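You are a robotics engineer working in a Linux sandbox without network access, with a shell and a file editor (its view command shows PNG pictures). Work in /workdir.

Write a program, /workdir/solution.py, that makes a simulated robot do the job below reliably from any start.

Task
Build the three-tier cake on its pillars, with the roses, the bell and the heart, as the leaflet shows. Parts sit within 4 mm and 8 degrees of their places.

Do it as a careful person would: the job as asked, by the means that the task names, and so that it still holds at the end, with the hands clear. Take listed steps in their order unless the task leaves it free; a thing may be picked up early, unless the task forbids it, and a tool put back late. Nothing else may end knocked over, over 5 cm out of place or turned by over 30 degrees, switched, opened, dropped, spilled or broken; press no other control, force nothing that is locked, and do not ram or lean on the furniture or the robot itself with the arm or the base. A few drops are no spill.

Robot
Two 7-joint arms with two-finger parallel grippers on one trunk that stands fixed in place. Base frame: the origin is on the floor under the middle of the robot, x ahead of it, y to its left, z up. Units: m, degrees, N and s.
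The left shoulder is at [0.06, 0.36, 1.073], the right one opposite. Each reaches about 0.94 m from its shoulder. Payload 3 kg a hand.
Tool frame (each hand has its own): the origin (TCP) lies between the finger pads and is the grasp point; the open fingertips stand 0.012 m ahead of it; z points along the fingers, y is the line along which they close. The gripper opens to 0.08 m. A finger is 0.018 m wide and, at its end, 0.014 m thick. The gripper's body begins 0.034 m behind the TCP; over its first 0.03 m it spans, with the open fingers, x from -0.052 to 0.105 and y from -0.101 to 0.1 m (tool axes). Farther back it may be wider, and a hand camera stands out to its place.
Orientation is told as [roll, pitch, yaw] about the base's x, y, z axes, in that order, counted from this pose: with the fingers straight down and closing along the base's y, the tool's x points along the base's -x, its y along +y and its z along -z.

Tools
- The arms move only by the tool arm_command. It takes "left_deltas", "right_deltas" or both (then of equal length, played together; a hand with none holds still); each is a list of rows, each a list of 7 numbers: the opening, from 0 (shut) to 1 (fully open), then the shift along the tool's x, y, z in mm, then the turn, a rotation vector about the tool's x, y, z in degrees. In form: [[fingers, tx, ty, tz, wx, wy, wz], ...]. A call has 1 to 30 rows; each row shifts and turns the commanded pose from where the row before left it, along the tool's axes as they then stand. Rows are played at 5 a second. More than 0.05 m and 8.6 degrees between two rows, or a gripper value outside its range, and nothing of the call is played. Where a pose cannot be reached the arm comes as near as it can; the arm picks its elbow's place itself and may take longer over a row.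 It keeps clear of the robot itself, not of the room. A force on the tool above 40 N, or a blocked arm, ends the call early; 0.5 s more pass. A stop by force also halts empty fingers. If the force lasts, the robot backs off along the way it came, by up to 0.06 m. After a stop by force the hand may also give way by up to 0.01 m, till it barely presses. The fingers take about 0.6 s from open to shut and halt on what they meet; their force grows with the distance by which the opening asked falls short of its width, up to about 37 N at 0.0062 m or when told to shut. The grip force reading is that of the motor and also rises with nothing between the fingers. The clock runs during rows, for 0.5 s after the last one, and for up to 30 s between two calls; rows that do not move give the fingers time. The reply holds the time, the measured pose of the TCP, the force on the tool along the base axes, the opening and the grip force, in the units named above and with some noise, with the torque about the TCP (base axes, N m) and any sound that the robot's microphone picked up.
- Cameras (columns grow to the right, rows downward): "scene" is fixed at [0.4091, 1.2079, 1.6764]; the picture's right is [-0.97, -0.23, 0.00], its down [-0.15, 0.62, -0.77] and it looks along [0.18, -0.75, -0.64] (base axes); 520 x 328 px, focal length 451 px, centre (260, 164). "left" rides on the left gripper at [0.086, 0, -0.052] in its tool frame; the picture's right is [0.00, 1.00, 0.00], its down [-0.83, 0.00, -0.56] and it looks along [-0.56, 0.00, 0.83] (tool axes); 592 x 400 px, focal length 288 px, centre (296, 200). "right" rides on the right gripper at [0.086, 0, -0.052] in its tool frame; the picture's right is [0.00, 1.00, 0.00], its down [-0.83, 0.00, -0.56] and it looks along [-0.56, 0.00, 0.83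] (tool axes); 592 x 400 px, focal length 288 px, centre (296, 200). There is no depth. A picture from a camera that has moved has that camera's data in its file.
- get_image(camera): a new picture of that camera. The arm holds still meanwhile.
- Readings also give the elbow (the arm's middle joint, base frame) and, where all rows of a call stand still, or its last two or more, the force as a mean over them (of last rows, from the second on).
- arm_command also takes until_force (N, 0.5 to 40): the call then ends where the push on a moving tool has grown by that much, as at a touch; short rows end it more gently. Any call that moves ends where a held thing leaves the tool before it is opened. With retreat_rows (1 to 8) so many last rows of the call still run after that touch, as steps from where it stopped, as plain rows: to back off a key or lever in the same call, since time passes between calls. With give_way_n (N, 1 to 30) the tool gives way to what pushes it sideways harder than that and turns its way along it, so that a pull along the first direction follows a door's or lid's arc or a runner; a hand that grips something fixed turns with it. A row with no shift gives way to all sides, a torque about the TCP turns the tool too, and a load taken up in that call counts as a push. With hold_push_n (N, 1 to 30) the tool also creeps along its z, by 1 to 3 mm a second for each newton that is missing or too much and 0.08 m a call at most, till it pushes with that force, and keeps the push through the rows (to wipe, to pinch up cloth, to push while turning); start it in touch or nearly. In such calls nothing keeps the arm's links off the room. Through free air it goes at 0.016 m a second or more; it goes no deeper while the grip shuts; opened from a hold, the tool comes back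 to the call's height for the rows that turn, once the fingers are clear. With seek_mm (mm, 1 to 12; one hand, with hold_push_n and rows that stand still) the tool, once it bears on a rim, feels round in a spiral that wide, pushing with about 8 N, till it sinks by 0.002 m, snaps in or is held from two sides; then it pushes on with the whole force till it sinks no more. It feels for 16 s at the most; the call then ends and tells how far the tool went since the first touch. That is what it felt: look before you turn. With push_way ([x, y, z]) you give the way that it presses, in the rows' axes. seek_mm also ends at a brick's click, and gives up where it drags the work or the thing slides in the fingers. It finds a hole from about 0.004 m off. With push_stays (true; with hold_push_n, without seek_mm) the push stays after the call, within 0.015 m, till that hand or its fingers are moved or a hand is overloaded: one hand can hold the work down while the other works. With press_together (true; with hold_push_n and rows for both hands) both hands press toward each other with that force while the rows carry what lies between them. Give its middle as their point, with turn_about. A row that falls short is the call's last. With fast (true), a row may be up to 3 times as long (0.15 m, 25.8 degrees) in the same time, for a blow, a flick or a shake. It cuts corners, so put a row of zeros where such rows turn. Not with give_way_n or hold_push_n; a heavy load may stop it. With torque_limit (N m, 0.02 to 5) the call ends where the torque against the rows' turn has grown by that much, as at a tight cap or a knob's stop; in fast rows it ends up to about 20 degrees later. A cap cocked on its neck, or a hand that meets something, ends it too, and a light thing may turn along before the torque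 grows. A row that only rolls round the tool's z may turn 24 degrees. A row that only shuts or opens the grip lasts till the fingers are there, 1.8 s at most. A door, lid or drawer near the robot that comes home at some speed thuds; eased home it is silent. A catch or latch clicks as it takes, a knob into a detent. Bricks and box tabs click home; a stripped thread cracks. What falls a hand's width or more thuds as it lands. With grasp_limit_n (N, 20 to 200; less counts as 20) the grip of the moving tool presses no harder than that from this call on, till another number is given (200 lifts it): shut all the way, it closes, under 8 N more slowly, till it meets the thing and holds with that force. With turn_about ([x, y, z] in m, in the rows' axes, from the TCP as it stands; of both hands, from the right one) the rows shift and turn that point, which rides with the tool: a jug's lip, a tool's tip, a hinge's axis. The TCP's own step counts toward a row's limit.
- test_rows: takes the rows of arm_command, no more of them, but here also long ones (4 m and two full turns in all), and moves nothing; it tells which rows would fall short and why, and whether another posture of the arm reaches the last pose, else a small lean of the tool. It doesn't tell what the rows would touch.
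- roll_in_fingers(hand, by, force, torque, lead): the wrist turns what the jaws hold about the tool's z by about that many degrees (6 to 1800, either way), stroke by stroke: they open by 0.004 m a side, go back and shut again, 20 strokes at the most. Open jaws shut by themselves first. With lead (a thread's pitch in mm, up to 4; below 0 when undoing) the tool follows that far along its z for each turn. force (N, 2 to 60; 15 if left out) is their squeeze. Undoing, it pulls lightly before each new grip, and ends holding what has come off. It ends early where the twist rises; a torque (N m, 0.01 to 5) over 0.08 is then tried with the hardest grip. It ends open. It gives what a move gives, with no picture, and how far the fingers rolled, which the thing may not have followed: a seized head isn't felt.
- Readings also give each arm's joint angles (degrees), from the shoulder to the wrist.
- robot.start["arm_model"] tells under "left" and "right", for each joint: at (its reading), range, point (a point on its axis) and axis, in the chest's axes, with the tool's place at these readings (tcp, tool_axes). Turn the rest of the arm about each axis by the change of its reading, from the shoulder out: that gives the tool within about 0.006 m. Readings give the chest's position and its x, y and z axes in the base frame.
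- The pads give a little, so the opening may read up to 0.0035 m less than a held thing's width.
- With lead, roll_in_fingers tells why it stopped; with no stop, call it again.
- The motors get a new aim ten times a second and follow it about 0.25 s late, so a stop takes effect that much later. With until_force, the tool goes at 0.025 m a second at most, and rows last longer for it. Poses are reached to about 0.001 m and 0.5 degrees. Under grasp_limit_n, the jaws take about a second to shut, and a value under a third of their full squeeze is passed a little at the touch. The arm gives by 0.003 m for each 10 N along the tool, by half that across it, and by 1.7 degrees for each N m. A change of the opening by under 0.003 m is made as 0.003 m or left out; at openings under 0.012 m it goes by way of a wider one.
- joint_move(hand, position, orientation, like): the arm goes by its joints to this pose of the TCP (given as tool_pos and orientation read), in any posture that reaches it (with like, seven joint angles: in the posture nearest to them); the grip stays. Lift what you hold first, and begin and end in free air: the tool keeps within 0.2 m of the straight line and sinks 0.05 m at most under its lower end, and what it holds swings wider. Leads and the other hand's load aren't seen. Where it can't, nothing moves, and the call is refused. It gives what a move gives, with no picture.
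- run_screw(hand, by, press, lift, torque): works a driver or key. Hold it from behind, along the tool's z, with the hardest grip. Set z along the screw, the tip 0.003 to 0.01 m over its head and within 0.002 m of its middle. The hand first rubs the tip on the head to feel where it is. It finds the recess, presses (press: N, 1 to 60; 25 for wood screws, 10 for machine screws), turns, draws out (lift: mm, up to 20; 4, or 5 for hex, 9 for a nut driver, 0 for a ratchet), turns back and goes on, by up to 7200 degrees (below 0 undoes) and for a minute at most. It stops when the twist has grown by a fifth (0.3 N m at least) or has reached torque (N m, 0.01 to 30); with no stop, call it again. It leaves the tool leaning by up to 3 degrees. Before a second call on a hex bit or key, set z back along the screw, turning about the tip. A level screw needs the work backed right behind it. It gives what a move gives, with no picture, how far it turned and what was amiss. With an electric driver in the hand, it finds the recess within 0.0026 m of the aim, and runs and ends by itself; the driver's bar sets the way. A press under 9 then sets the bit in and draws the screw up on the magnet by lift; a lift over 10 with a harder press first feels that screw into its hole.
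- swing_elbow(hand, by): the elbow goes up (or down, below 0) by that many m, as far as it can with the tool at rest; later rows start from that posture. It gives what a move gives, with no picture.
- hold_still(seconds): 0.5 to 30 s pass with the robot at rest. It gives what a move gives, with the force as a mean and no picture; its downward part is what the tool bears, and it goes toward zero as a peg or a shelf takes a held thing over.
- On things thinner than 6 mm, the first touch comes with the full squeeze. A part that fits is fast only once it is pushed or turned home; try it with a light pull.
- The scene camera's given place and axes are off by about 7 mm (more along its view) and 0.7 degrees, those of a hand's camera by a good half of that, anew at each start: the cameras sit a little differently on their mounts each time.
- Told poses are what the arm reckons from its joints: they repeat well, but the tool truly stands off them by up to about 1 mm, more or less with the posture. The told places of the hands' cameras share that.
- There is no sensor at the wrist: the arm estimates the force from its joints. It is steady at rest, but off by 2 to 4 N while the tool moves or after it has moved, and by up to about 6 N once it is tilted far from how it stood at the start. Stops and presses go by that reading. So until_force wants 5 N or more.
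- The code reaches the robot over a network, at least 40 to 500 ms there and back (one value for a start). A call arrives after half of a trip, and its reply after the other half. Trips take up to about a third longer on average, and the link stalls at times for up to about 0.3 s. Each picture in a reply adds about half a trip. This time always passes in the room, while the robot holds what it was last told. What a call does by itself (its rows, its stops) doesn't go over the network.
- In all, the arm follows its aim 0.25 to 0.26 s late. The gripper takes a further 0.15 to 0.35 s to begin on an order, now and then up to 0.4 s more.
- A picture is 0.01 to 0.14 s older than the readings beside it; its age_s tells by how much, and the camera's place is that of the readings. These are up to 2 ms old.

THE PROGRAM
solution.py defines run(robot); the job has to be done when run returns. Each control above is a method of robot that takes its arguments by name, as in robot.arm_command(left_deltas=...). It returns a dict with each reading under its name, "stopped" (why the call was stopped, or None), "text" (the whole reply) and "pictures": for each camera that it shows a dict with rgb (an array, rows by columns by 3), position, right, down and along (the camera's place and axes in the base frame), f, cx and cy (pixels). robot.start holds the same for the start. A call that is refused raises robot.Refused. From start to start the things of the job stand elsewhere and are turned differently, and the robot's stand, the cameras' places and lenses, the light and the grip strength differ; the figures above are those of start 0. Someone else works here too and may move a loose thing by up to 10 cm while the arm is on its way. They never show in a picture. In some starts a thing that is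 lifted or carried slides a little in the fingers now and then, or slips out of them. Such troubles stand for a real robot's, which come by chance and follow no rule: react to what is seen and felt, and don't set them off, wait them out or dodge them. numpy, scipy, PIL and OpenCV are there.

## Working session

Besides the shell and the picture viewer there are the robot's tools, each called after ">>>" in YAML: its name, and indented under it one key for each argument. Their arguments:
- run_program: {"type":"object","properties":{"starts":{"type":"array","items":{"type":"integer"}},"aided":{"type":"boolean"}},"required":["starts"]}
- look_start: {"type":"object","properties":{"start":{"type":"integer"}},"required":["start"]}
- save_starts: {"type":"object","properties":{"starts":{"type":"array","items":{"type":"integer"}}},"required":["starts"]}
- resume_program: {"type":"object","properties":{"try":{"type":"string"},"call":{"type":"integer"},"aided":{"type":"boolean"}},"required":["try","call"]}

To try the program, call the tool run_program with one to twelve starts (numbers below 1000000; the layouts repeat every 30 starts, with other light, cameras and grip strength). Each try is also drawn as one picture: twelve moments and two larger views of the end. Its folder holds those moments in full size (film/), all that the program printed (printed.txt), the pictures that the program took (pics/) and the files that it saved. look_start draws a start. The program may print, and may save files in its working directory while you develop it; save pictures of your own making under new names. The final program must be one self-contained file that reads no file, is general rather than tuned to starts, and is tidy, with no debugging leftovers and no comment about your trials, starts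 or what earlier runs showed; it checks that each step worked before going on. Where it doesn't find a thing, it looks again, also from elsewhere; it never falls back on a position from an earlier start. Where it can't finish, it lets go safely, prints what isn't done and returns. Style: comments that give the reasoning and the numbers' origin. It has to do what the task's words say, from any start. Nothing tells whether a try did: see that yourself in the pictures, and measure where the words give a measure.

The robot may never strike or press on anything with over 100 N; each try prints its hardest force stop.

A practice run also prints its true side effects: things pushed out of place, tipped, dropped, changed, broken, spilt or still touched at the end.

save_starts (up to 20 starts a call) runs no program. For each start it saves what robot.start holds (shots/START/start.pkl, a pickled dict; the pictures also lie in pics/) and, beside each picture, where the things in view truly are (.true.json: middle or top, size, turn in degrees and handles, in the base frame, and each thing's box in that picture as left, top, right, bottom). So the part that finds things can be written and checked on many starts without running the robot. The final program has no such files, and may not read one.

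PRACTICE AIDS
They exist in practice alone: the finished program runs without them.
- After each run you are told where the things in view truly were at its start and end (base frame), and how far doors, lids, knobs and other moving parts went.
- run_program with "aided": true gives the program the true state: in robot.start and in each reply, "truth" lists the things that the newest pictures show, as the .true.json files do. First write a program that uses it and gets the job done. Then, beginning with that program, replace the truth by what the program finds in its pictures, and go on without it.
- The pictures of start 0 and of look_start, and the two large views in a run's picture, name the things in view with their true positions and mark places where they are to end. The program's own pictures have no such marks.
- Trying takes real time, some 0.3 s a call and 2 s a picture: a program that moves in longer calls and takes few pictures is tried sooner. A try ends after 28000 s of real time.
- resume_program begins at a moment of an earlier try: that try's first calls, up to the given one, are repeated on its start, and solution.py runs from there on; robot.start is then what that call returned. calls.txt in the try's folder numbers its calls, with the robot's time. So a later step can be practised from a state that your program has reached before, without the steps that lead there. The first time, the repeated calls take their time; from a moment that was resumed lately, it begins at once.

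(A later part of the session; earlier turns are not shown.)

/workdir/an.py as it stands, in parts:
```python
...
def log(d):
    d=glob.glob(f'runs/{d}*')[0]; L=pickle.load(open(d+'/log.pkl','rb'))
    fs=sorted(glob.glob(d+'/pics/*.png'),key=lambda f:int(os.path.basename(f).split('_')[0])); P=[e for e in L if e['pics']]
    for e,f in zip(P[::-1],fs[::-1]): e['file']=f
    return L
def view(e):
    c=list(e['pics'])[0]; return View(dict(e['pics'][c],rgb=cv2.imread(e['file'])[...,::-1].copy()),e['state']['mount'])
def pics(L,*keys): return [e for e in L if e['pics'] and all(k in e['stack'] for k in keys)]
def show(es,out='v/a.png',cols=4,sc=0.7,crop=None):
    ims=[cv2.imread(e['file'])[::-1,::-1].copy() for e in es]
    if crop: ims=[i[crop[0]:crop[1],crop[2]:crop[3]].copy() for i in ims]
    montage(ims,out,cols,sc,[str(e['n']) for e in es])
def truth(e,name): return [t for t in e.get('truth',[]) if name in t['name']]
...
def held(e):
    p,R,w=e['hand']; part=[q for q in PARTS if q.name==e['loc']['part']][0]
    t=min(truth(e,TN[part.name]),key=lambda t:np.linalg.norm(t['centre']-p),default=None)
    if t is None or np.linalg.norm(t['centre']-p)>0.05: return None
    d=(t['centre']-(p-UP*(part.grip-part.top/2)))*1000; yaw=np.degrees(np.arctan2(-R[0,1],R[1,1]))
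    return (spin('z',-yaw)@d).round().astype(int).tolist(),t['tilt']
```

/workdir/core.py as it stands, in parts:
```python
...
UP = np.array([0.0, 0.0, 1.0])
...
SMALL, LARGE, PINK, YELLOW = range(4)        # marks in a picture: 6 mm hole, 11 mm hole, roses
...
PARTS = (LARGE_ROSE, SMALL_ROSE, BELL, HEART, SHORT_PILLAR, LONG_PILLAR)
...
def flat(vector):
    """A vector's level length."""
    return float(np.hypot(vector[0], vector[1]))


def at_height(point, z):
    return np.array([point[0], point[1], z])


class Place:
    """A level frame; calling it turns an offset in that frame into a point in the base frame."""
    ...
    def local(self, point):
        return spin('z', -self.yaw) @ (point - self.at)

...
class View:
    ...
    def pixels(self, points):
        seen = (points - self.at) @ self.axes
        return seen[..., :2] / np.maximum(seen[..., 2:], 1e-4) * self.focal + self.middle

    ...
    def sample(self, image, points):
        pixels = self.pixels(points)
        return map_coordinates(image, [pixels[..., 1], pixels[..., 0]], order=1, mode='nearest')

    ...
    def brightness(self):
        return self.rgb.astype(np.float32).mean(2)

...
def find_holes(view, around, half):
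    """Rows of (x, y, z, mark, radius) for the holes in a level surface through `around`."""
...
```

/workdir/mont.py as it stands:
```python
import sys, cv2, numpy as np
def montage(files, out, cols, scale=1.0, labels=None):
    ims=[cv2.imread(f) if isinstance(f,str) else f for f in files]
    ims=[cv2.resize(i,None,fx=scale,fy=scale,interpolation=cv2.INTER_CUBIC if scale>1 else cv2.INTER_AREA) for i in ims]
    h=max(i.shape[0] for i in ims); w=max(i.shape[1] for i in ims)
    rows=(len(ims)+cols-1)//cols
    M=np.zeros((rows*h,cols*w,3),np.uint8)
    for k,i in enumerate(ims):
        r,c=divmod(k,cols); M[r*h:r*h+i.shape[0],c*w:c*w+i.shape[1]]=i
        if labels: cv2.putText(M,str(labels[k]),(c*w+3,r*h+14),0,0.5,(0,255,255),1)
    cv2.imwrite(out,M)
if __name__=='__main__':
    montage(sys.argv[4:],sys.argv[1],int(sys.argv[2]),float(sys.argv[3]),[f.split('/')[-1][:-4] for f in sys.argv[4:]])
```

```bash
cd /workdir && python3 - <<'E'
from an import *
L=log('033_start16'); last=None
for e in L[:110]:
    t=truth(e,'bottom cake'); b=truth(e,'bell')
    if e['n']>38 and e['n']<75: print(e['n'],e['stack'][:3],e['hand'][0],t and (t[0]['centre'],t[0]['yaw']),b and (b[0]['centre'],b[0]['tilt']),(e.get('stopped') or '')[:40],e.get('left_force'))
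show([e for e in pics(L,'insert')][:8],cols=4,sc=0.6)
E
```

```text
39 ['look', 'grasp', 'take'] [0.5987 0.0217 0.8143] ([0.742, 0.186, 0.773], -83.0) []  None
40 ['feel', 'grasp', 'take'] [0.5987 0.0217 0.8143] ([0.742, 0.186, 0.773], -83.0) []  [1.1, -0.3, 1.2]
41 ['grip', 'pinch', 'grasp'] [0.599  0.0224 0.7768] ([0.742, 0.186, 0.773], -83.0) []  [0.3, -3.6, 1.1]
42 ['move', 'shift', 'take'] [0.5987 0.0213 0.7768] ([0.742, 0.186, 0.773], -83.0) []  [0.9, -0.1, -0.9]
43 ['look', 'take', 'set_part'] [0.5989 0.0229 0.806 ] ([0.742, 0.186, 0.773], -83.0) []  None
44 ['move', 'travel', 'insert'] [0.5989 0.0229 0.806 ] ([0.742, 0.186, 0.773], -83.0) []  [0.4, -0.5, -1.0]
45 ['look', 'insert', 'set_part'] [0.7427 0.186  0.8594] ([0.742, 0.186, 0.773], -83.0) []  None
46 ['move', 'settle', 'insert'] [0.7427 0.186  0.8594] ([0.742, 0.186, 0.773], -83.0) []  [0.8, -1.2, -0.4]
47 ['move', 'settle', 'insert'] [0.7417 0.1851 0.8429] ([0.742, 0.186, 0.773], -83.0) []  [0.1, -1.0, -0.6]
48 ['feel', 'insert', 'set_part'] [0.7426 0.1872 0.841 ] ([0.742, 0.186, 0.773], -83.0) [] stopped in row 7 (left hand): the force  [0.0, 1.1, -0.3]
49 ['feel', 'insert', 'set_part'] [0.7424 0.1873 0.8374] ([0.742, 0.186, 0.773], -83.0) [] stopped in row 4 (left hand): the force  [0.5, 1.1, 0.2]
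50 ['move', 'shift', 'insert'] [0.7425 0.1871 0.8374] ([0.742, 0.186, 0.773], -83.0) []  [1.3, -0.6, -0.9]
51 ['move', 'travel', 'insert'] [0.7422 0.1864 0.8494] ([0.742, 0.186, 0.773], -83.0) []  [2.0, -0.2, 0.2]
52 ['look', 'insert', 'set_part'] [0.7423 0.1865 0.8586] ([0.742, 0.186, 0.773], -83.0) []  None
53 ['move', 'settle', 'insert'] [0.7423 0.1865 0.8586] ([0.742, 0.186, 0.773], -83.0) []  [1.6, -1.1, -0.4]
54 ['feel', 'insert', 'set_part'] [0.7439 0.187  0.8426] ([0.742, 0.186, 0.773], -83.0) [] stopped in row 8 (left hand): the force  [0.1, -0.5, 1.1]
55 ['feel', 'insert', 'set_part'] [0.7442 0.1865 0.8394] ([0.742, 0.187, 0.773], -83.0) [] stopped in row 8 (left hand): the force  [0.6, 0.0, -0.2]
56 ['feel', 'insert', 'set_part'] [0.7439 0.1875 0.8349] ([0.742, 0.187, 0.773], -83.0) []  [-1.7, 0.2, 7.2]
57 ['feel', 'insert', 'set_part'] [0.7447 0.186  0.8346] ([0.742, 0.187, 0.773], -83.0) [] stopped in row 5 (left hand): the force  [1.8, -3.4, 1.7]
58 ['feel', 'insert', 'set_part'] [0.7441 0.1863 0.8252] ([0.742, 0.187, 0.773], -83.0) []  [-2.3, -1.4, 9.6]
59 ['grip', 'let_go', 'insert'] [0.7438 0.1867 0.8243] ([0.742, 0.187, 0.773], -83.0) []  [0.4, 0.2, 0.4]
60 ['move', 'shift', 'let_go'] [0.7438 0.1863 0.8219] ([0.742, 0.187, 0.773], -83.0) []  [0.5, -1.6, -1.0]
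61 ['look', 'insert', 'set_part'] [0.7441 0.1866 0.8688] ([0.742, 0.187, 0.773], -83.0) []  None
62 ['move', 'travel', 'locate'] [0.7441 0.1866 0.8688] ([0.742, 0.187, 0.773], -83.0) []  [2.0, -0.2, -0.4]
63 ['look', 'locate', 'locate_foam'] [ 0.527  -0.0248  0.9108] ([0.742, 0.187, 0.773], -83.0) []  None
64 ['move', 'grasp', 'take'] [ 0.527  -0.0248  0.9108] ([0.742, 0.187, 0.773], -83.0) []  [-0.3, -0.6, 2.0]
65 ['look', 'grasp', 'take'] [0.4924 0.0764 0.8068] ([0.742, 0.187, 0.773], -83.0) []  None
66 ['feel', 'grasp', 'take'] [0.4924 0.0764 0.8068] ([0.742, 0.187, 0.773], -83.0) []  [1.3, -0.6, -0.8]
67 ['move', 'grasp', 'take'] [0.4948 0.0762 0.7804] ([0.742, 0.187, 0.773], -83.0) []  [1.8, 0.3, -1.0]
68 ['grip', 'pinch', 'grasp'] [0.4934 0.0771 0.7794] ([0.742, 0.187, 0.773], -83.0) []  [1.9, 0.2, -0.9]
69 ['move', 'shift', 'take'] [0.4935 0.0772 0.7794] ([0.742, 0.187, 0.773], -83.0) []  [1.1, -1.1, -0.7]
70 ['look', 'take', 'set_part'] [0.493  0.0769 0.8086] ([0.742, 0.187, 0.773], -83.0) []  None
71 ['move', 'travel', 'insert'] [0.493  0.0769 0.8086] ([0.742, 0.187, 0.773], -83.0) []  [0.8, -0.4, 0.8]
72 ['look', 'insert', 'set_part'] [0.8144 0.1945 0.8628] ([0.742, 0.187, 0.773], -83.0) []  None
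73 ['move', 'settle', 'insert'] [0.8144 0.1945 0.8628] ([0.742, 0.187, 0.773], -83.0) []  [0.6, -1.7, 0.2]
74 ['feel', 'insert', 'set_part'] [0.8133 0.195  0.8452] ([0.742, 0.187, 0.773], -83.0) [] stopped in row 8 (left hand): the force  [0.1, -0.6, -0.2]
```

View /workdir/v/a.png

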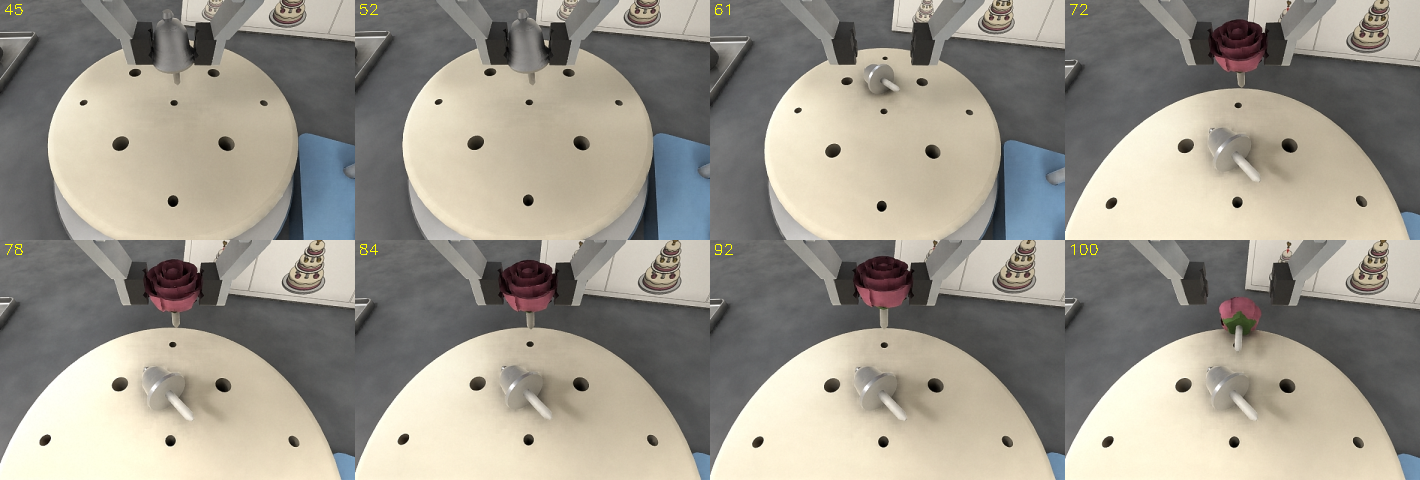

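```bash
cd /workdir && cat > t15.py <<'E'
import sys
from an import *
for d in sys.argv[1:]:
    L=log(d); o=d[4:]+': '
    for e in pics(L):
        if e['stack'][1] in('take','insert') and e['hand'][2]<[q for q in PARTS if q.name==e['loc']['part']][0].width+0.004:
            h=held(e)
            if h and (max(map(abs,h[0]))>=3 or h[1]>=5): o+=f" {e['n']}{e['stack'][1][0]}:{''.join(w[0] for w in e['loc']['part'].split())}{h[0]}t{h[1]}".replace(', ',',')
    print(o)
E
python3 t15.py 033_start{0,3,10,12,14,16,17,19,20,25}; python3 - <<'E'
from an import *
L=log('033_start20')
es=pics(L,'insert','set_long_pillars')[-13:-9]+pics(L,'take','set_long_pillars')[-2:]+pics(L)[-2:]
show(es,cols=4,sc=0.6)
E
```

```text
start0:  88i:lr[0,0,0]t5
start3:  82i:lr[-1,0,0]t5
start10:  87t:lr[0,1,0]t5 89i:lr[0,1,-1]t5
start12:  73t:lr[0,0,0]t5 75i:lr[0,1,0]t5
start14:  85i:lr[1,1,-1]t5 99t:lr[1,0,0]t5 101i:lr[1,0,0]t5
start16:  92i:lr[-2,0,3]t6 376i:sp[0,0,-4]t0
start17:  76t:lr[0,0,1]t5 78i:lr[0,0,1]t5
start19: 
start20:  67i:lr[1,-1,0]t5
start25:  152t:lp[-3,0,0]t3
```

View /workdir/v/a.png

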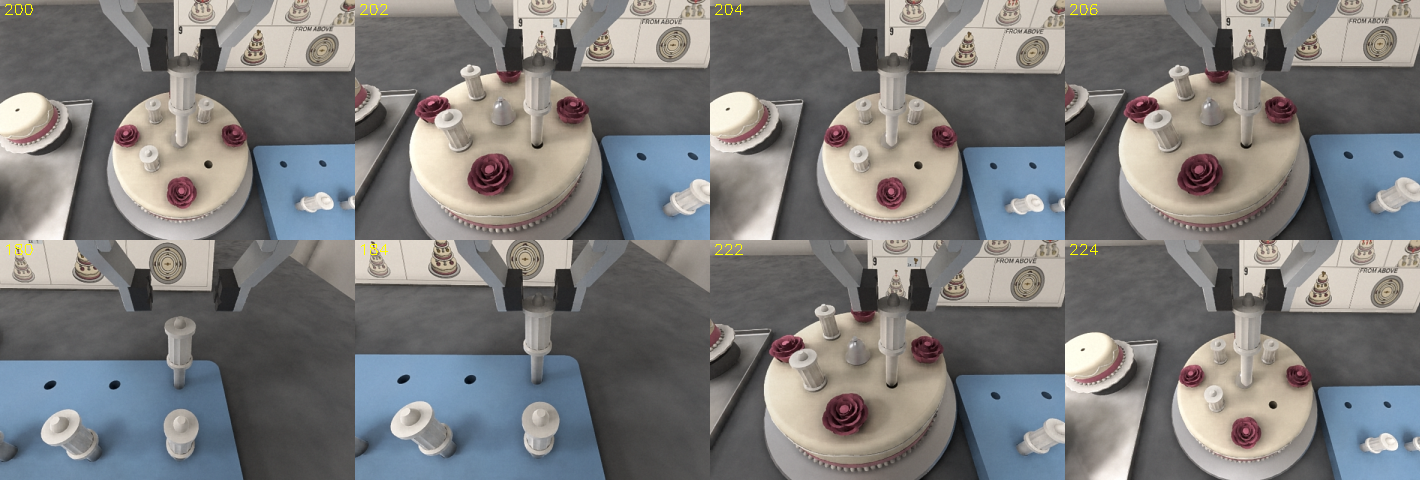

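```bash
cd /workdir && cat > t16.py <<'E'
import sys
from an import *
rows=[]
for s in (0,3,10,12,14,16,17,19,20,25):
    L=log(f'033_start{s}'); ims=[]
    for name in ('bell','large rose','long pillar','small rose','short pillar','heart'):
        part=[q for q in PARTS if q.name==name][0]
        for k in ('take','insert'):
            es=[e for e in pics(L) if e['stack'][1]==k and e['loc']['part']==name]
            if not es: ims.append(np.zeros((80,56,3),np.uint8)); continue
            e=es[0]; v=view(e); p,R,w=e['hand']; u=v.pixels(p-UP*part.grip).astype(int)
            ims.append(cv2.imread(e['file'])[u[1]-30:u[1]+50,u[0]-28:u[0]+28][::-1,::-1])
    rows.append(np.hstack(ims))
cv2.imwrite('v/a.png',cv2.resize(np.vstack(rows),None,fx=1.9,fy=1.9,interpolation=cv2.INTER_CUBIC))
L=log('033_start20'); print([(e['n'],e['hand'][2]) for e in pics(L,'set_long_pillars') if e['stack'][1] in('take','insert')][:14])
L=log('033_start16'); print([(e['n'],e['hand'][2]) for e in pics(L,'set_short_pillars') if e['stack'][1] in('take','insert')][:14])
E
python3 t16.py
```

```text
[(134, 0.0201), (136, 0.0201), (142, 0.0281), (151, 0.0201), (153, 0.0201), (160, 0.0281), (168, 0.0201), (170, 0.0201), (176, 0.0281), (184, 0.0185), (186, 0.0185), (190, 0.0185), (194, 0.0185), (198, 0.0185)]
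[(357, 0.0166), (359, 0.0166), (365, 0.0256), (374, 0.0166), (376, 0.0166), (383, 0.0256), (391, 0.0166), (393, 0.0166), (399, 0.0256), (408, 0.0166), (410, 0.0166), (416, 0.0256)]
```

View /workdir/v/a.png

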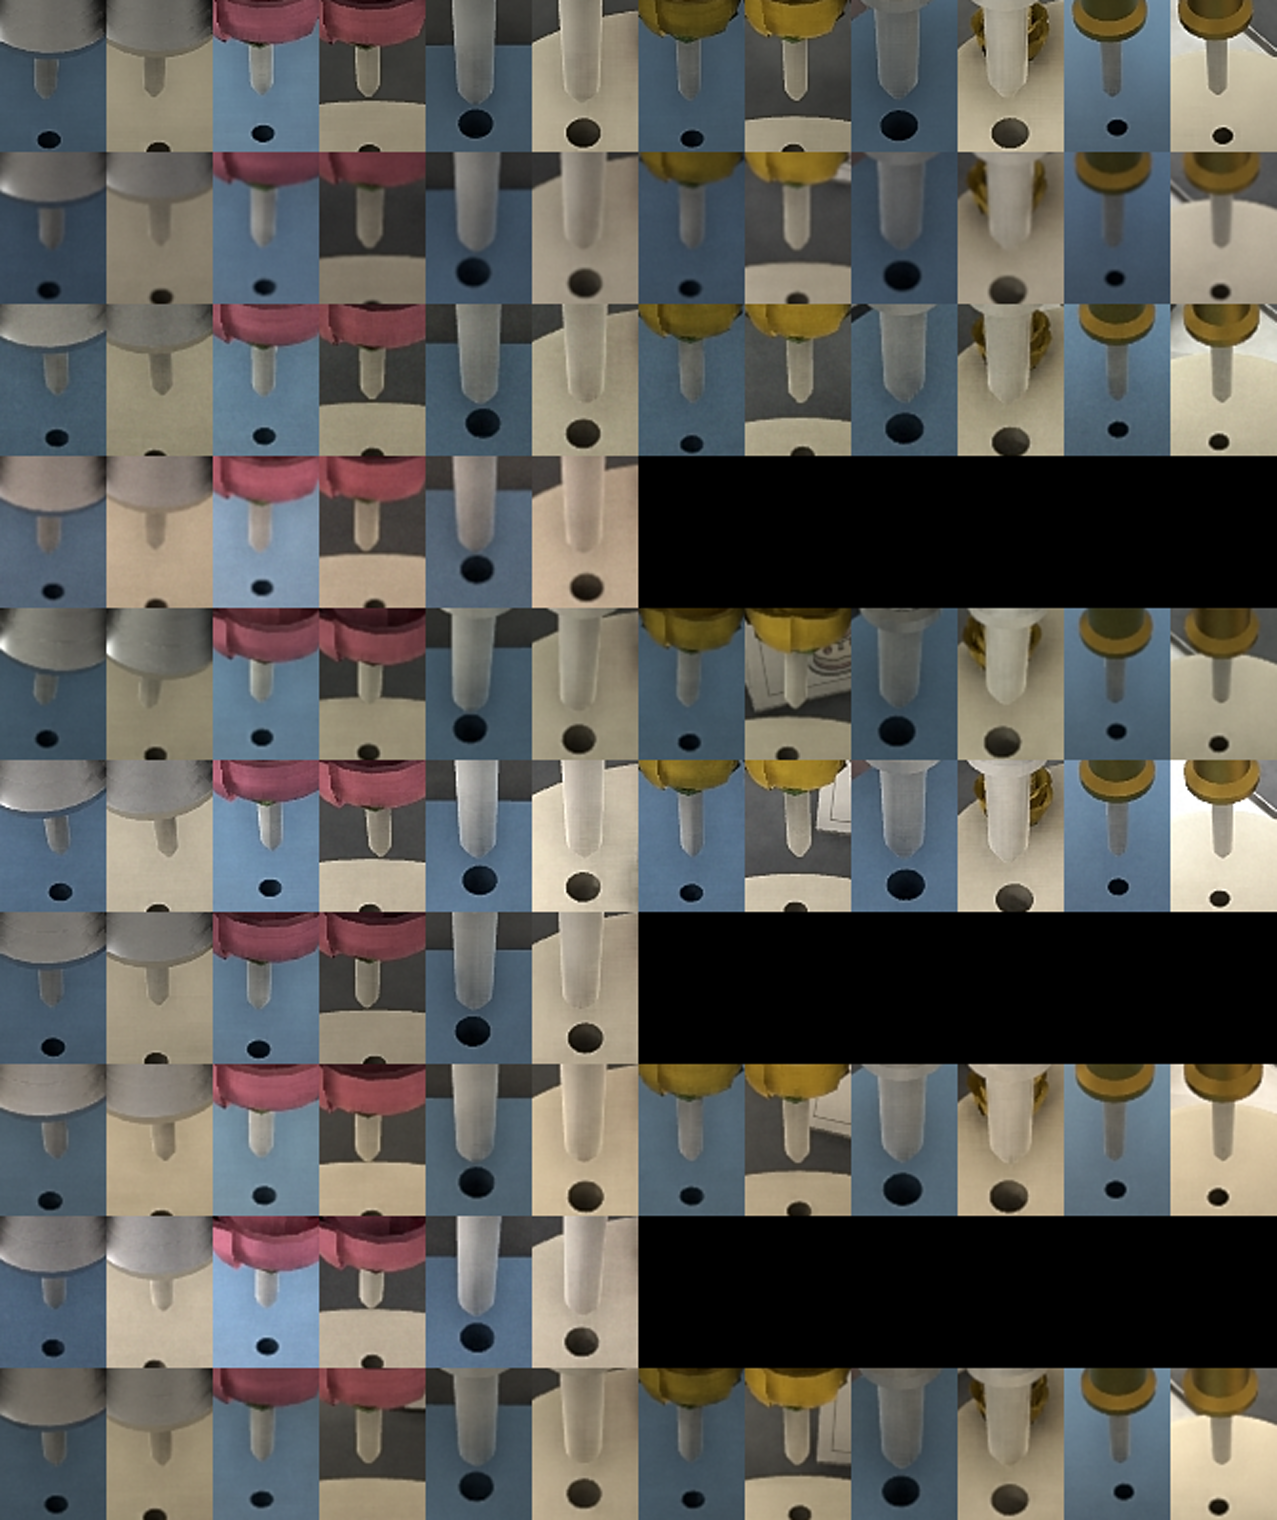

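```bash
cd /workdir && cat > tip.py <<'E'
from an import *
def face(view, tip, cell=0.0003):
    side = np.cross(UP, tip - view.at); side /= np.linalg.norm(side)
    grid = tip + np.arange(-0.022, 0.018, cell)[:, None, None] * UP + np.arange(-0.012, 0.0121, cell)[:, None] * side
    return np.dstack([view.sample(c.astype(np.float32), grid) for c in view.rgb.transpose(2,0,1)]), grid
if __name__=='__main__':
    acc={}
    for s in (0,3,10,12,14,16,17,19,25):
        L=log(f'033_start{s}')
        for e in pics(L):
            if e['stack'][1]!='take': continue
            part=[q for q in PARTS if q.name==e['loc']['part']][0]; v=view(e); p,R,w=e['hand']
            foam=Place(*e['state']['foam']); h=find_holes(v,foam(*e['loc']['slot']),0.014)
            if len(h)!=1: print(s,e['n'],part.name,len(h)); continue
            tip=at_height(h[0],p[2]-part.grip); im,_=face(v,tip,0.0002)
            acc.setdefault(part.name,[]).append(im/im.mean()*120)
    out=np.hstack([np.mean(a,0)[::-1] for a in acc.values()]).clip(0,255).astype(np.uint8)[...,::-1].copy()
    out=cv2.resize(out,None,fx=2,fy=2); out[180,::4]=255
    for k in range(-4,5): out[180+k*20,::121*2]=(0,0,255)
    cv2.imwrite('v/a.png',out[:300])
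E
python3 tip.py
```

```text
(no output)
```

View /workdir/v/a.png

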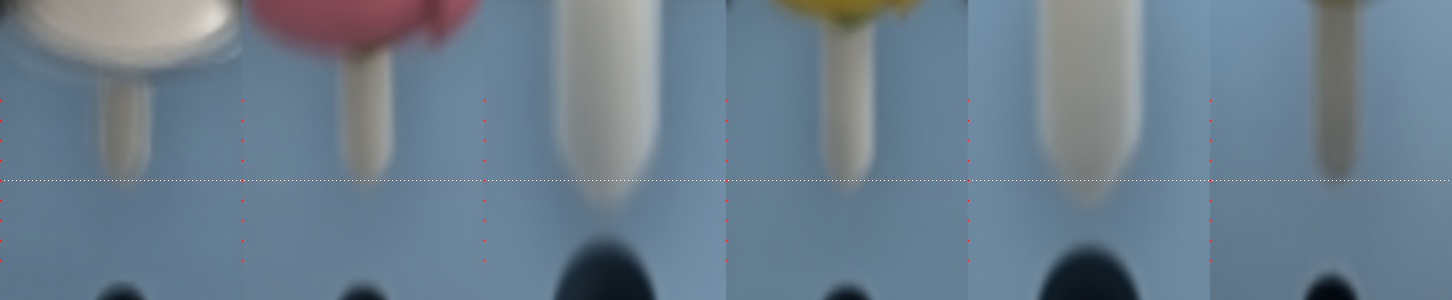

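```bash
cd /workdir && cat > tip.py <<'E'
from an import *
import time
def find_tip(view, near, hole):
    """How far a stem's tip is beside and above `near`, by the edges of its pencil shape, or None."""
    cell, side = 0.0003, np.cross(UP, near - view.at) / flat(near - view.at)
    grid = near + cell * (np.arange(-75, 65)[:, None, None] * UP + np.arange(-40, 41)[:, None] * side)
    face = np.log(np.dstack([view.sample(colour, grid) for colour in view.rgb.T.swapaxes(1, 2) + 10.0]))
    # White on cream differs more in hue than in brightness.
    face = cv2.GaussianBlur(3 * face - 2 * face.mean(2, keepdims=True), (0, 0), 1.3)
    slope = np.stack(np.gradient(face, axis=(0, 1)), -1)
    outline = np.array(TIP_OUTLINE[hole]) / cell
    rows, columns = np.mgrid[15:95, 24:57]
    scores = []
    for way in (1, -1):
        for start, end in zip(outline * [1, way], outline[1:] * [1, way]):
            along = (end - start) / np.linalg.norm(end - start)
            edge = np.linalg.norm(slope @ [along[1], -along[0]], axis=2) - np.linalg.norm(slope @ along, axis=2)
            edge = np.sqrt(np.clip(edge, 0, 0.1))
            scores.append(np.mean([edge[rows + i, columns + j]
                                   for i, j in np.linspace(start, end, 12).round().astype(int)], 0))
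    score = np.prod(scores, 0) ** 0.5
    best = np.argmax(score)
    return grid[rows.flat[best], columns.flat[best]] - near, score.max(), side, score
TIP_OUTLINE={SMALL:[(-0.0005,0.0006),(0.0023,0.0025),(0.009,0.0025)],LARGE:[(-0.0025,0.001),(0.0035,0.0048),(0.013,0.005)]}
if __name__=='__main__':
    res=[]
    for s in (0,3,10,12,14,16,17,19,20,25):
        L=log(f'033_start{s}')
        for e in pics(L):
            if e['stack'][1] not in('take','insert'): continue
            part=[q for q in PARTS if q.name==e['loc']['part']][0]; v=view(e); p,R,w=e['hand']
            if w>part.width+0.004: continue
            if e['stack'][1]=='take':
                foam=Place(*e['state']['foam']); h=find_holes(v,foam(*e['loc']['slot']),0.014)
                loc=R.T@(at_height(h[0] if len(h) else foam(*e['loc']['slot']),p[2]-part.grip)-p)
            d,sc,side,S=find_tip(v,p+R@loc,part.hole)
            k=e['stack'][1]=='insert'; x=np.array([d@side,d[2]])*1000
            if not k: x0=x
            res.append((s,e['n'],PARTS.index(part),k,*x,sc,*(x-x0)))
    r=np.array(res); np.save('tip.npy',r)
    for i,part in enumerate(PARTS):
        for k in (0,1):
            q=r[(r[:,2]==i)&(r[:,3]==k)]; print(part.name,k,len(q),'med',np.median(q[:,4:6],0).round(1),'mad',(1.48*np.median(abs(q[:,4:6]-np.median(q[:,4:6],0)),0)).round(1),'score',np.percentile(q[:,6],[0,50]).round(3),'dlt',np.median(q[:,7:],0).round(1))
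    print(r[(abs(r[:,4])>1.4)|(abs(r[:,5])>2)|(abs(r[:,7:]).max(1)>1.3)].round(3))
E
python3 tip.py
```

```text
large rose 0 40 med [0.5 0. ] mad [0.4 0.7] score [0.085 0.095] dlt [0. 0.]
large rose 1 44 med [ 0.  -0.1] mad [0.4 0.7] score [0.037 0.07 ] dlt [-0.3 -0.1]
small rose 0 28 med [ 0.  -0.3] mad [0.4 0.4] score [0.086 0.094] dlt [0. 0.]
small rose 1 28 med [-0.3 -0.3] mad [0.4 0.9] score [0.031 0.054] dlt [-0.  -0.3]
bell 0 10 med [ 0.4 -0.3] mad [0.2 0.4] score [0.076 0.092] dlt [0. 0.]
bell 1 12 med [ 0.  -0.1] mad [0.4 0.9] score [0.028 0.069] dlt [-0.3  0. ]
heart 0 7 med [0.3 0.3] mad [0.4 0.4] score [0.079 0.087] dlt [0. 0.]
heart 1 7 med [ 0.6 -0.3] mad [0.9 0.4] score [0.09  0.093] dlt [ 0.3 -0.3]
short pillar 0 28 med [ 0.  -0.3] mad [0.4 0.9] score [0.077 0.089] dlt [0. 0.]
short pillar 1 28 med [ 0.  -0.3] mad [0.9 1.1] score [0.033 0.055] dlt [ 0.  -0.3]
long pillar 0 40 med [ 0.3 -0.6] mad [0.4 0.9] score [0.039 0.083] dlt [0. 0.]
long pillar 1 49 med [0.3 0.6] mad [0.4 1.3] score [0.025 0.03 ] dlt [0.3 0.9]
[[  0.    140.      5.      1.     -0.3     0.3     0.03   -0.      1.5  ]
 [  0.    351.      4.      1.      0.     -2.1     0.09    0.3    -0.3  ]
 [  0.    461.      3.      1.      1.5     1.2     0.097   0.3     0.3  ]
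 [  3.    135.      5.      1.     -0.6     1.5     0.025   0.3     1.5  ]
 [  3.    151.      5.      1.      0.      5.1     0.025   0.9     6.9  ]
 [  3.    341.      4.      1.      0.3    -2.1     0.073   0.     -1.5  ]
 [ 10.    173.      5.      1.      0.9     1.5     0.028   0.3     2.4  ]
 [ 10.    355.      4.      1.      1.2    -0.9     0.081   0.6    -1.5  ]
 [ 10.    372.      4.      1.     -1.5     0.9     0.033  -0.6     1.5  ]
 [ 12.    146.      5.      1.      0.9     1.5     0.025   0.3     2.7  ]
 [ 12.    164.      5.      1.      0.6     0.6     0.027   0.3     1.5  ]
 [ 14.     83.      0.      0.      1.5     0.6     0.087   0.      0.   ]
 [ 14.    140.      5.      0.     -0.3    -2.1     0.077   0.      0.   ]
 [ 14.    156.      5.      0.     -0.9    -2.4     0.079   0.      0.   ]
 [ 14.    158.      5.      1.     -0.3     4.5     0.029   0.6     6.9  ]
 [ 14.    174.      5.      0.     -1.5    -0.6     0.085   0.      0.   ]
 [ 14.    176.      5.      1.     -1.5     3.6     0.03    0.      4.2  ]
 [ 14.    194.      5.      1.     -0.6     1.5     0.03    0.3     1.5  ]
 [ 14.    284.      1.      1.      0.      5.7     0.038  -0.3     5.7  ]
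 [ 14.    319.      1.      1.     -1.2     4.5     0.035  -1.5     5.1  ]
 [ 14.    336.      4.      1.     -0.6     1.5     0.068   0.      1.8  ]
 [ 14.    386.      4.      1.      0.3     0.9     0.074  -0.      1.8  ]
 [ 16.     72.      0.      1.     -0.6    -1.8     0.1    -0.3    -2.7  ]
 [ 16.     84.      0.      1.      0.     -1.8     0.084   0.3    -2.7  ]
 [ 16.     92.      0.      1.      1.5    -1.8     0.075   1.8    -2.7  ]
 [ 16.    376.      4.      1.      0.     -4.2     0.086   0.3    -3.3  ]
 [ 16.    410.      4.      1.      1.5    -0.6     0.053   0.9    -0.6  ]
 [ 17.    146.      5.      1.      1.5     3.9     0.03    0.6     4.8  ]
 [ 17.    182.      5.      1.      0.6     2.1     0.04   -0.      0.3  ]
 [ 19.     49.      2.      1.     -1.8    -0.6     0.063  -0.6    -0.3  ]
 [ 19.    170.      5.      1.      1.5    -0.3     0.041   0.9     0.9  ]
 [ 19.    329.      4.      1.      0.     -1.8     0.046   0.     -1.8  ]
 [ 19.    380.      4.      1.     -0.3    -0.9     0.05   -0.6    -1.5  ]
 [ 20.    136.      5.      1.      1.2     3.9     0.029   0.6     3.9  ]
 [ 20.    184.      5.      0.     -0.3   -18.      0.039   0.      0.   ]
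 [ 20.    186.      5.      1.      0.9     4.8     0.027   1.2    22.8  ]
 [ 20.    190.      5.      1.      0.9     5.4     0.027   1.2    23.4  ]
 [ 20.    194.      5.      1.      0.6     0.3     0.026   0.9    18.3  ]
 [ 20.    198.      5.      1.      0.9     1.8     0.027   1.2    19.8  ]
 [ 20.    202.      5.      1.      0.3   -18.      0.032   0.6     0.   ]
 [ 20.    206.      5.      1.      1.2    -8.1     0.028   1.5     9.9  ]
 [ 20.    210.      5.      1.      1.2    -2.7     0.027   1.5    15.3  ]
 [ 20.    214.      5.      1.      0.3   -18.      0.032   0.6     0.   ]
 [ 20.    218.      5.      1.      0.3   -18.      0.033   0.6     0.   ]
 [ 20.    222.      5.      1.      0.3   -18.      0.034   0.6     0.   ]
 [ 25.    136.      5.      1.     -1.2     1.2     0.031  -0.9     1.5  ]
 [ 25.    154.      5.      1.      0.      1.8     0.027  -0.9     3.3  ]
 [ 25.    282.      1.      1.      0.9     4.2     0.045   0.3     4.2  ]
 [ 25.    300.      1.      1.      0.6    -3.3     0.039   0.3    -3.   ]
 [ 25.    389.      4.      1.      0.9     2.1     0.051  -0.      1.5  ]
 [ 25.    462.      3.      1.      1.5    -0.3     0.092   0.6    -0.6  ]]
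```

```bash
cd /workdir && python3 - <<'E'
from an import *
for s in (0,3,10,12,14,16,17,19,20,25):
    L=log(f'033_start{s}'); last={}
    for e in L:
        if not e['pics']: continue
        for t in e['truth']:
            n=t['name']
            if n in('bottom cake tier','decoration board','tier tray'):
                c=np.array(t['centre']); 
                if n in last and (np.linalg.norm(c-last[n][0])>0.004 or abs(t['yaw']-last[n][1])>2) and not (n=='tier tray' and 'move_tray' in e['stack']): print(s,last[n][2],e['n'],e['stack'][2:4],n[:6],((c-last[n][0])*1000).round()[:2],t['yaw']-last[n][1])
                last[n]=(c,t['yaw'],e['n'])
            if 'large sugar' in n and t['centre'][2]>0.8 and t['centre'][2]<0.81 and 'cake' in e['state']:
                l=Place(*e['state']['cake']).local(np.array(t['centre']))
                if l[1]>0.06:
                    if 'r' in last and abs(last['r'][0]-t['yaw'])>2: print(s,'  rose',last['r'][1],e['n'],e['stack'][2:4],last['r'][0],t['yaw'])
                    last['r']=(t['yaw'],e['n'])
E
```

```text
16 496 504 ['locate_tray', 'move_tray'] bottom [ 44. -29.] -13.0
```

```bash
cd /workdir && python3 - <<'E'
from an import *
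for s,k in ((12,3),(17,4),(3,5),(19,4),(14,3),(10,4),(25,4)):
    L=log(f'033_start{s}'); print('--',s,{n:(L[-1]['state'][n][0].round(3).tolist(),round(L[-1]['state'][n][1])) for n in ('foam','foam_home','tray','tray_home')})
    for e in L[-k:]:
        if not e['pics']: print(e['n'],e['call'][:5],e['stack'][:2],e['left_tool_pos'],e['left_orientation'],np.round(e['left_joint angles']).astype(int),e['left_force'],e['left_width'])
E
```

```text
-- 12 {'foam': ([0.58, -0.033, 0.76], 2), 'foam_home': ([0.723, -0.07, 0.76], 1), 'tray': ([0.565, 0.436, 0.752], 34), 'tray_home': ([0.701, 0.557, 0.752], 3)}
240 joint ['swing', 'set_tier'] [0.7386, 0.4025, 0.9516] [0.4, 49.9, 86.4] [-32  43  22  82  33  77  60] [0.1, 0.8, -1.4] 0.0801
241 arm_c ['move', 'set_tier'] [0.7386, 0.4024, 0.9516] [0.4, 49.9, 86.4] [-32  43  22  82  33  77  60] [0.5, 0.1, -1.0] 0.0801
242 arm_c ['move', 'shift'] [0.7383, 0.4029, 1.0008] [0.4, 49.9, 86.5] [-32  40  23  80  34  81  63] [-0.1, 1.6, -0.9] 0.0801
-- 17 {'foam': ([0.578, -0.091, 0.759], 4), 'foam_home': ([0.704, -0.119, 0.759], 4), 'tray': ([0.577, 0.429, 0.751], 34), 'tray_home': ([0.759, 0.542, 0.751], -8)}
246 arm_c ['move', 'shift'] [0.7824, 0.3695, 0.9497] [-0.3, 50.0, 67.5] [-24  76  44  28   2 106  67] [0.5, -0.5, 0.6] 0.08
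247 joint ['swing', 'set_tier'] [0.7822, 0.3694, 0.9497] [-0.3, 50.0, 67.5] [-24  76  44  29   2 105  67] [0.4, 0.1, 0.3] 0.08
248 arm_c ['move', 'set_tier'] [0.7825, 0.3704, 0.9495] [-0.3, 50.0, 67.5] [-24  76  44  29   2 105  67] [0.6, 0.7, -0.3] 0.08
249 arm_c ['move', 'shift'] [0.7825, 0.3702, 0.9495] [-0.3, 50.0, 67.5] [-24  76  44  29   2 105  67] [0.5, 0.7, -0.3] 0.08
-- 3 {'foam': ([0.596, -0.031, 0.76], -11), 'foam_home': ([0.729, -0.093, 0.76], -4), 'tray': ([0.74, 0.502, 0.752], 1), 'tray_home': ([0.741, 0.505, 0.752], 2)}
483 arm_c ['move', 'travel'] [0.5354, -0.0179, 0.9112] [-0.1, 0.1, -11.5] [100  52 -72 110  56  64  -7] [-0.4, -0.8, 1.1] 0.0257
485 arm_c ['move', 'travel'] [0.4251, 0.0035, 0.7886] [-0.1, 0.1, -11.5] [111  54 -62 128  72  49 -13] [-0.1, 0.2, 2.0] 0.08
486 arm_c ['feel', 'put_foam_back'] [0.4252, 0.0034, 0.759] [-0.1, 0.0, -11.5] [108  56 -58 126  75  47 -14] [0.0, -2.2, 1.8] 0.08
487 arm_c ['move', 'put_foam_back'] [0.4511, -0.0099, 0.7594] [0.1, 0.0, -10.7] [104  59 -58 121  74  49 -12] [-0.9, -0.7, 0.1] 0.08
-- 19 {'foam': ([0.58, -0.072, 0.76], -1), 'foam_home': ([0.714, -0.113, 0.76], -2), 'tray': ([0.723, 0.561, 0.752], 10), 'tray_home': ([0.724, 0.561, 0.752], 10)}
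476 arm_c ['move', 'travel'] [0.4057, -0.0696, 0.7888] [0.1, 0.2, -0.9] [ 164  -68 -111  119  -79   62   95] [2.1, 0.1, 0.2] 0.0794
477 arm_c ['feel', 'put_foam_back'] [0.406, -0.0693, 0.7588] [0.1, 0.2, -0.9] [ 164  -75 -112  118  -85   64   96] [1.8, -1.1, -0.8] 0.0794
478 arm_c ['move', 'put_foam_back'] [0.4987, -0.0939, 0.76] [-0.4, 0.0, -0.8] [ 164  -99  -97  101 -100   84   85] [-3.4, -0.3, 0.6] 0.0797
-- 14 {'foam': ([0.714, -0.065, 0.76], -1), 'foam_home': ([0.729, -0.066, 0.76], -1), 'tray': ([0.768, 0.55, 0.752], 6), 'tray_home': ([0.77, 0.555, 0.752], 7)}
480 arm_c ['move', 'put_foam_back'] [0.5539, -0.0605, 0.7586] [-0.1, 0.2, -0.9] [ 164  -86 -106   96  -88   74   78] [-5.2, -1.0, 0.8] 0.08
481 arm_c ['move', 'shift'] [0.5462, -0.0596, 0.7586] [-0.1, -0.1, -1.1] [ 163  -86 -106   98  -88   74   79] [1.1, -0.7, -0.4] 0.08
482 arm_c ['move', 'travel'] [0.5779, -0.0624, 1.0456] [0.0, 0.2, -1.2] [164 -64 -91  87 -63  91  70] [0.1, -0.4, -1.2] 0.08
-- 10 {'foam': ([0.584, -0.041, 0.76], -11), 'foam_home': ([0.736, -0.139, 0.76], 0), 'tray': ([0.576, 0.454, 0.752], -38), 'tray_home': ([0.725, 0.517, 0.752], -3)}
473 arm_c ['move', 'travel'] [0.4587, 0.5448, 0.7831] [-0.1, -0.2, -127.5] [ 104  -28 -138  143  -52   24 -115] [-0.3, -0.9, 0.5] 0.026
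474 arm_c ['feel', 'move_tray'] [0.4592, 0.5452, 0.7586] [0.1, 0.2, -128.0] [ 108  -32 -143  141  -59   22 -111] [1.1, 0.0, 0.7] 0.026
475 arm_c ['grip', 'move_tray'] [0.4591, 0.5452, 0.7587] [0.1, 0.2, -127.9] [ 108  -32 -143  141  -59   22 -111] [-0.5, -0.4, 3.9] 0.0027
476 arm_c ['move', 'move_tray'] [0.55, 0.5286, 0.7585] [-0.2, 0.0, -99.8] [ 121  -38 -145  128  -49   28  -85] [0.8, -0.5, 1.0] 0.0027
-- 25 {'foam': ([0.595, -0.04, 0.76], -13), 'foam_home': ([0.712, -0.096, 0.76], 0), 'tray': ([0.58, 0.394, 0.752], -48), 'tray_home': ([0.78, 0.511, 0.752], 14)}
478 arm_c ['move', 'travel'] [0.4801, 0.5037, 0.7827] [0.2, -0.1, -138.0] [ 106  -31 -134  142  -56   26 -117] [-2.7, 0.0, 1.6] 0.026
479 arm_c ['feel', 'move_tray'] [0.4809, 0.5035, 0.7595] [-0.2, 0.2, -138.0] [ 110  -35 -139  140  -62   26 -112] [-1.6, 1.5, 0.6] 0.026
480 arm_c ['grip', 'move_tray'] [0.4807, 0.5036, 0.7595] [-0.2, 0.2, -137.9] [ 110  -35 -139  140  -62   26 -112] [-2.5, 0.7, 2.4] 0.0027
481 arm_c ['move', 'move_tray'] [0.6103, 0.4804, 0.7583] [-0.2, 0.0, -83.3] [ 128  -44 -143  118  -48   34  -64] [-3.8, 2.5, 1.3] 0.0027
```

```bash
cd /workdir && python3 - <<'E'
from an import *
L=log('033_start16')
for e in L[488:510]:
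    if not e['pics']: print(e['n'],e['stack'][:2],e['clock'],e['left_tool_pos'],np.round(e['left_joint angles']).astype(int),e['left_elbow'],e['left_force'],(e['stopped'] or '')[:50])
for s in (0,19):
  L=log(f'033_start{s}'); last=None
  for e in L:
    if 'left_joint angles' in e:
        j=np.array(e['left_joint angles'])
        if last is None or abs(j[0]-last[0])>30: print(s,e['n'],e['state']['step'],e['stack'][1:3],np.round(j).astype(int),np.round(e['left_elbow'],2),np.round(e['left_tool_pos'],2)); last=j
E
ls runs/033_start16/film
```

```text
489 ['move', 'settle'] 795.5 [0.7419, 0.1863, 1.0303] [ 33  32 -25  82  14  69 104] [0.273, 0.2619, 1.3009] [0.5, -1.4, -0.3] 
490 ['feel', 'insert'] 798.3 [0.7413, 0.186, 1.0207] [ 33  32 -25  83  14  68 104] [0.273, 0.261, 1.2999] [1.0, -0.8, 0.1] 
491 ['feel', 'insert'] 799.8 [0.7407, 0.1859, 1.0093] [ 33  33 -24  84  14  66 104] [0.274, 0.2601, 1.2978] [2.4, -0.8, 0.5] 
492 ['grip', 'let_go'] 801.2 [0.7407, 0.1859, 1.0093] [ 33  33 -24  84  14  66 104] [0.274, 0.2601, 1.2978] [2.3, -0.8, 0.5] 
493 ['move', 'shift'] 802.7 [0.741, 0.1863, 1.0581] [ 33  31 -25  80  13  72 105] [0.2691, 0.265, 1.3047] [1.0, -0.6, 0.8] 
495 ['move', 'travel'] 807.6 [0.5026, 0.4869, 1.0213] [ 21 -14 -36 139 -10  53 -51] [0.0661, 0.409, 1.396] [0.8, -0.8, 1.4] 
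497 ['move', 'travel'] 813.3 [0.4685, 0.5225, 0.7823] [  20   25  -34  144   43   20 -186] [0.2589, 0.337, 1.331] [0.6, -1.7, 1.0] 
498 ['feel', 'move_tray'] 815.0 [0.4691, 0.5207, 0.7598] [  17   29  -29  142   49   18 -190] [0.278, 0.337, 1.315] [-0.9, 0.2, 0.2] 
499 ['grip', 'move_tray'] 816.4 [0.4691, 0.5209, 0.7601] [  17   29  -29  142   49   18 -190] [0.278, 0.337, 1.315] [-1.0, 0.8, 0.3] 
500 ['move', 'move_tray'] 821.3 [0.5996, 0.5282, 0.7587] [  24   45  -39  118   51   35 -131] [0.3271, 0.2972, 1.2489] [1.2, -2.2, 0.1] 
501 ['grip', 'move_tray'] 822.5 [0.5994, 0.5287, 0.759] [  24   45  -39  118   51   36 -130] [0.3269, 0.297, 1.25] [1.5, -0.9, 0.1] 
502 ['move', 'shift'] 823.4 [0.5993, 0.5296, 0.7893] [  26   42  -42  120   47   37 -128] [0.3129, 0.2959, 1.2689] [1.9, 0.3, -0.7] 
503 ['move', 'travel'] 828.2 [0.6467, 0.537, 1.0226] [ 47  39 -76 106  41  70 -32] [0.265, 0.259, 1.3059] [0.6, -0.1, -0.7] 
505 ['move', 'travel'] 830.5 [0.6476, 0.5252, 1.023] [ 48  37 -75 106  39  68 -42] [0.2578, 0.261, 1.3131] [0.6, -1.0, 0.2] 
507 ['move', 'travel'] 836.1 [0.5994, 0.5253, 0.7828] [  26   42  -40  120   48   36 -139] [0.3149, 0.298, 1.2681] [0.5, -1.2, 0.5] 
508 ['feel', 'move_tray'] 837.9 [0.5996, 0.525, 0.7596] [  23   44  -38  118   50   34 -140] [0.325, 0.301, 1.254] [1.5, -1.9, 0.9] 
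509 ['grip', 'move_tray'] 839.2 [0.5995, 0.5252, 0.7597] [  23   44  -38  118   49   34 -140] [0.3251, 0.3, 1.2538] [0.7, -0.7, 0.6] 
510 ['move', 'move_tray'] 843.1 [0.5998, 0.5281, 0.7594] [  25   46  -40  118   51   36 -131] [0.327, 0.295, 1.249] [2.4, -1.7, -0.7] 
0 1 finding the bottom tier ['survey', 'g'] [  6   7   5 120  -1  53  11] [0.18 0.34 1.38] [0.62 0.25 1.01]
0 10 finding the bottom tier ['survey', 'g'] [ 41  31 -20 107 -27  38  95] [0.25 0.23 1.3 ] [0.69 0.15 0.9 ]
0 14 finding the bottom tier ['survey', 'g'] [-39  37  49 121 -21  15 -32] [0.28 0.46 1.29] [0.69 0.22 0.9 ]
0 22 finding the bottom tier ['travel', 'locate'] [ 21  53  28  66 -25  67  49] [0.32 0.22 1.2 ] [ 0.65 -0.12  0.91]
0 52 the bell ['travel', 'insert'] [-10  42  29  96 -25  48  33] [0.33 0.37 1.26] [0.71 0.18 0.86]
0 115 the large roses ['grasp', 'take'] [ 22  43  32 105 -33  41  68] [0.29 0.22 1.26] [ 0.45 -0.14  0.81]
0 122 the large roses ['travel', 'insert'] [-12  31  31 113 -24  42  36] [0.29 0.37 1.31] [0.64 0.18 0.86]
0 166 the long pillars ['grasp', 'take'] [ 20  62  30  59 -29  64  43] [0.34 0.22 1.16] [ 0.69 -0.1   0.86]
0 173 the long pillars ['travel', 'insert'] [-16  30  31 109 -22  46  30] [0.28 0.38 1.31] [0.68 0.22 0.9 ]
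0 183 the long pillars ['grasp', 'take'] [ 28  65  26  54 -34  58  49] [0.33 0.18 1.14] [ 0.68 -0.16  0.86]
0 189 the long pillars ['travel', 'insert'] [ -7  30  28 110 -30  36  43] [0.28 0.35 1.31] [0.68 0.14 0.9 ]
0 203 the middle tier ['move_tray', 'bring_tray'] [-38  46  55 142  60 -19  65] [0.31 0.47 1.26] [0.51 0.23 0.76]
0 229 the middle tier ['set_tier', 'set_middle_tier'] [-7 41  7 93 51 65 53] [0.33 0.38 1.26] [0.72 0.25 0.87]
0 253 the middle tier ['set_tier', 'set_middle_tier'] [ 27  30 -33  92  17  63  50] [0.27 0.3  1.31] [0.74 0.36 1.  ]
0 315 the small roses ['shift', 'take'] [ 58  43 -10  97  10  41  37] [0.22 0.14 1.25] [ 0.51 -0.15  0.81]
0 334 the short pillars ['travel', 'insert'] [ 26  32 -16  90  10  60 -35] [0.28 0.28 1.3 ] [0.74 0.21 0.97]
0 397 the top tier ['move_tray', 'bring_tray'] [ -18   25   -4  144    8   12 -168] [0.25 0.43 1.33] [0.47 0.54 0.76]
0 448 the top tier ['set_tier', 'set_top_tier'] [ 34  20 -37  98  13  66  53] [0.23 0.31 1.35] [0.7  0.34 1.06]
0 470 putting the tray back ['travel', 'move_tray'] [  88  -42 -123  139  -69   37 -117] [0.12 0.6  1.28] [0.47 0.55 0.78]
0 486 putting the foam back ['travel'] [ 136   42 -136  141   29   73  -16] [-0.02  0.2   1.35] [0.45 0.3  1.1 ]
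19 1 finding the bottom tier ['survey', 'g'] [  6   9   4 107  -1  65  11] [0.19 0.34 1.37] [0.65 0.25 1.08]
19 10 finding the bottom tier ['survey', 'g'] [ 40  34 -21 104 -25  38  92] [0.26 0.23 1.29] [0.71 0.17 0.89]
19 14 finding the bottom tier ['survey', 'g'] [-38  39  47 117 -19  17 -35] [0.29 0.46 1.28] [0.71 0.24 0.89]
19 22 finding the bottom tier ['travel', 'locate'] [ 21  57  27  59 -24  69  46] [0.33 0.22 1.18] [ 0.69 -0.1   0.91]
19 83 the large roses ['travel', 'insert'] [-14  39  24  98 -20  47  33] [0.32 0.39 1.27] [0.73 0.27 0.86]
19 94 the large roses ['grasp', 'take'] [ 19  39  30 111 -31  38  68] [0.29 0.24 1.27] [ 0.46 -0.1   0.81]
19 169 the long pillars ['travel', 'insert'] [-13  31  27 106 -22  45  40] [0.29 0.37 1.31] [0.7  0.23 0.9 ]
19 179 the long pillars ['grasp', 'take'] [ 30  67  23  50 -35  58  54] [0.32 0.17 1.13] [ 0.7  -0.17  0.86]
19 186 the long pillars ['travel', 'insert'] [ -2  33  22 104 -32  37  53] [0.3  0.34 1.3 ] [0.72 0.16 0.9 ]
19 194 the middle tier ['travel', 'locate'] [-37  14  22 109  -6  58 -12] [0.2  0.42 1.36] [0.64 0.53 1.02]
19 249 the middle tier ['set_tier', 'set_middle_tier'] [ 23  27 -29  95  14  62  50] [0.27 0.32 1.32] [0.73 0.38 1.  ]
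19 304 the small roses ['grasp', 'take'] [54 47 -6 90  6 44 44] [0.24 0.13 1.23] [ 0.52 -0.16  0.8 ]
19 328 the short pillars ['travel', 'insert'] [ 21  34 -13  84   8  62 -25] [0.3  0.29 1.29] [0.76 0.23 0.97]
19 336 the short pillars ['travel', 'locate'] [ 51  25  -9 108   6  47  39] [0.2  0.21 1.32] [ 0.52 -0.07  0.91]
19 388 the top tier ['travel', 'locate'] [ 21 -17 -20 144  -7  52  41] [0.05 0.39 1.4 ] [0.49 0.35 1.02]
19 393 the top tier ['move_tray', 'bring_tray'] [ -20   23   -3  147    6   10 -155] [0.25 0.43 1.33] [0.46 0.54 0.76]
19 444 the top tier ['set_tier', 'set_top_tier'] [ 25  24 -31  91  13  68  52] [0.25 0.31 1.33] [0.73 0.36 1.06]
19 449 the heart ['grasp', 'take'] [ 66  50 -28  84  27  53 118] [0.21 0.11 1.22] [ 0.58 -0.13  0.84]
19 469 putting the tray back ['move_tray', 'put_tray_back'] [  99  -63 -120  119  -76   53  -53] [0.18 0.64 1.18] [0.58 0.54 0.76]
19 474 putting the foam back ['travel', 'locate'] [ 164  -58 -107  105  -61   68   77] [0.35 0.36 1.22] [ 0.52 -0.07  0.91]
00_0s.png
01_35s.png
02_74s.png
03_114s.png
04_159s.png
05_232s.png
06_291s.png
07_400s.png
08_551s.png
09_681s.png
10_808s.png
11_904s.png
```

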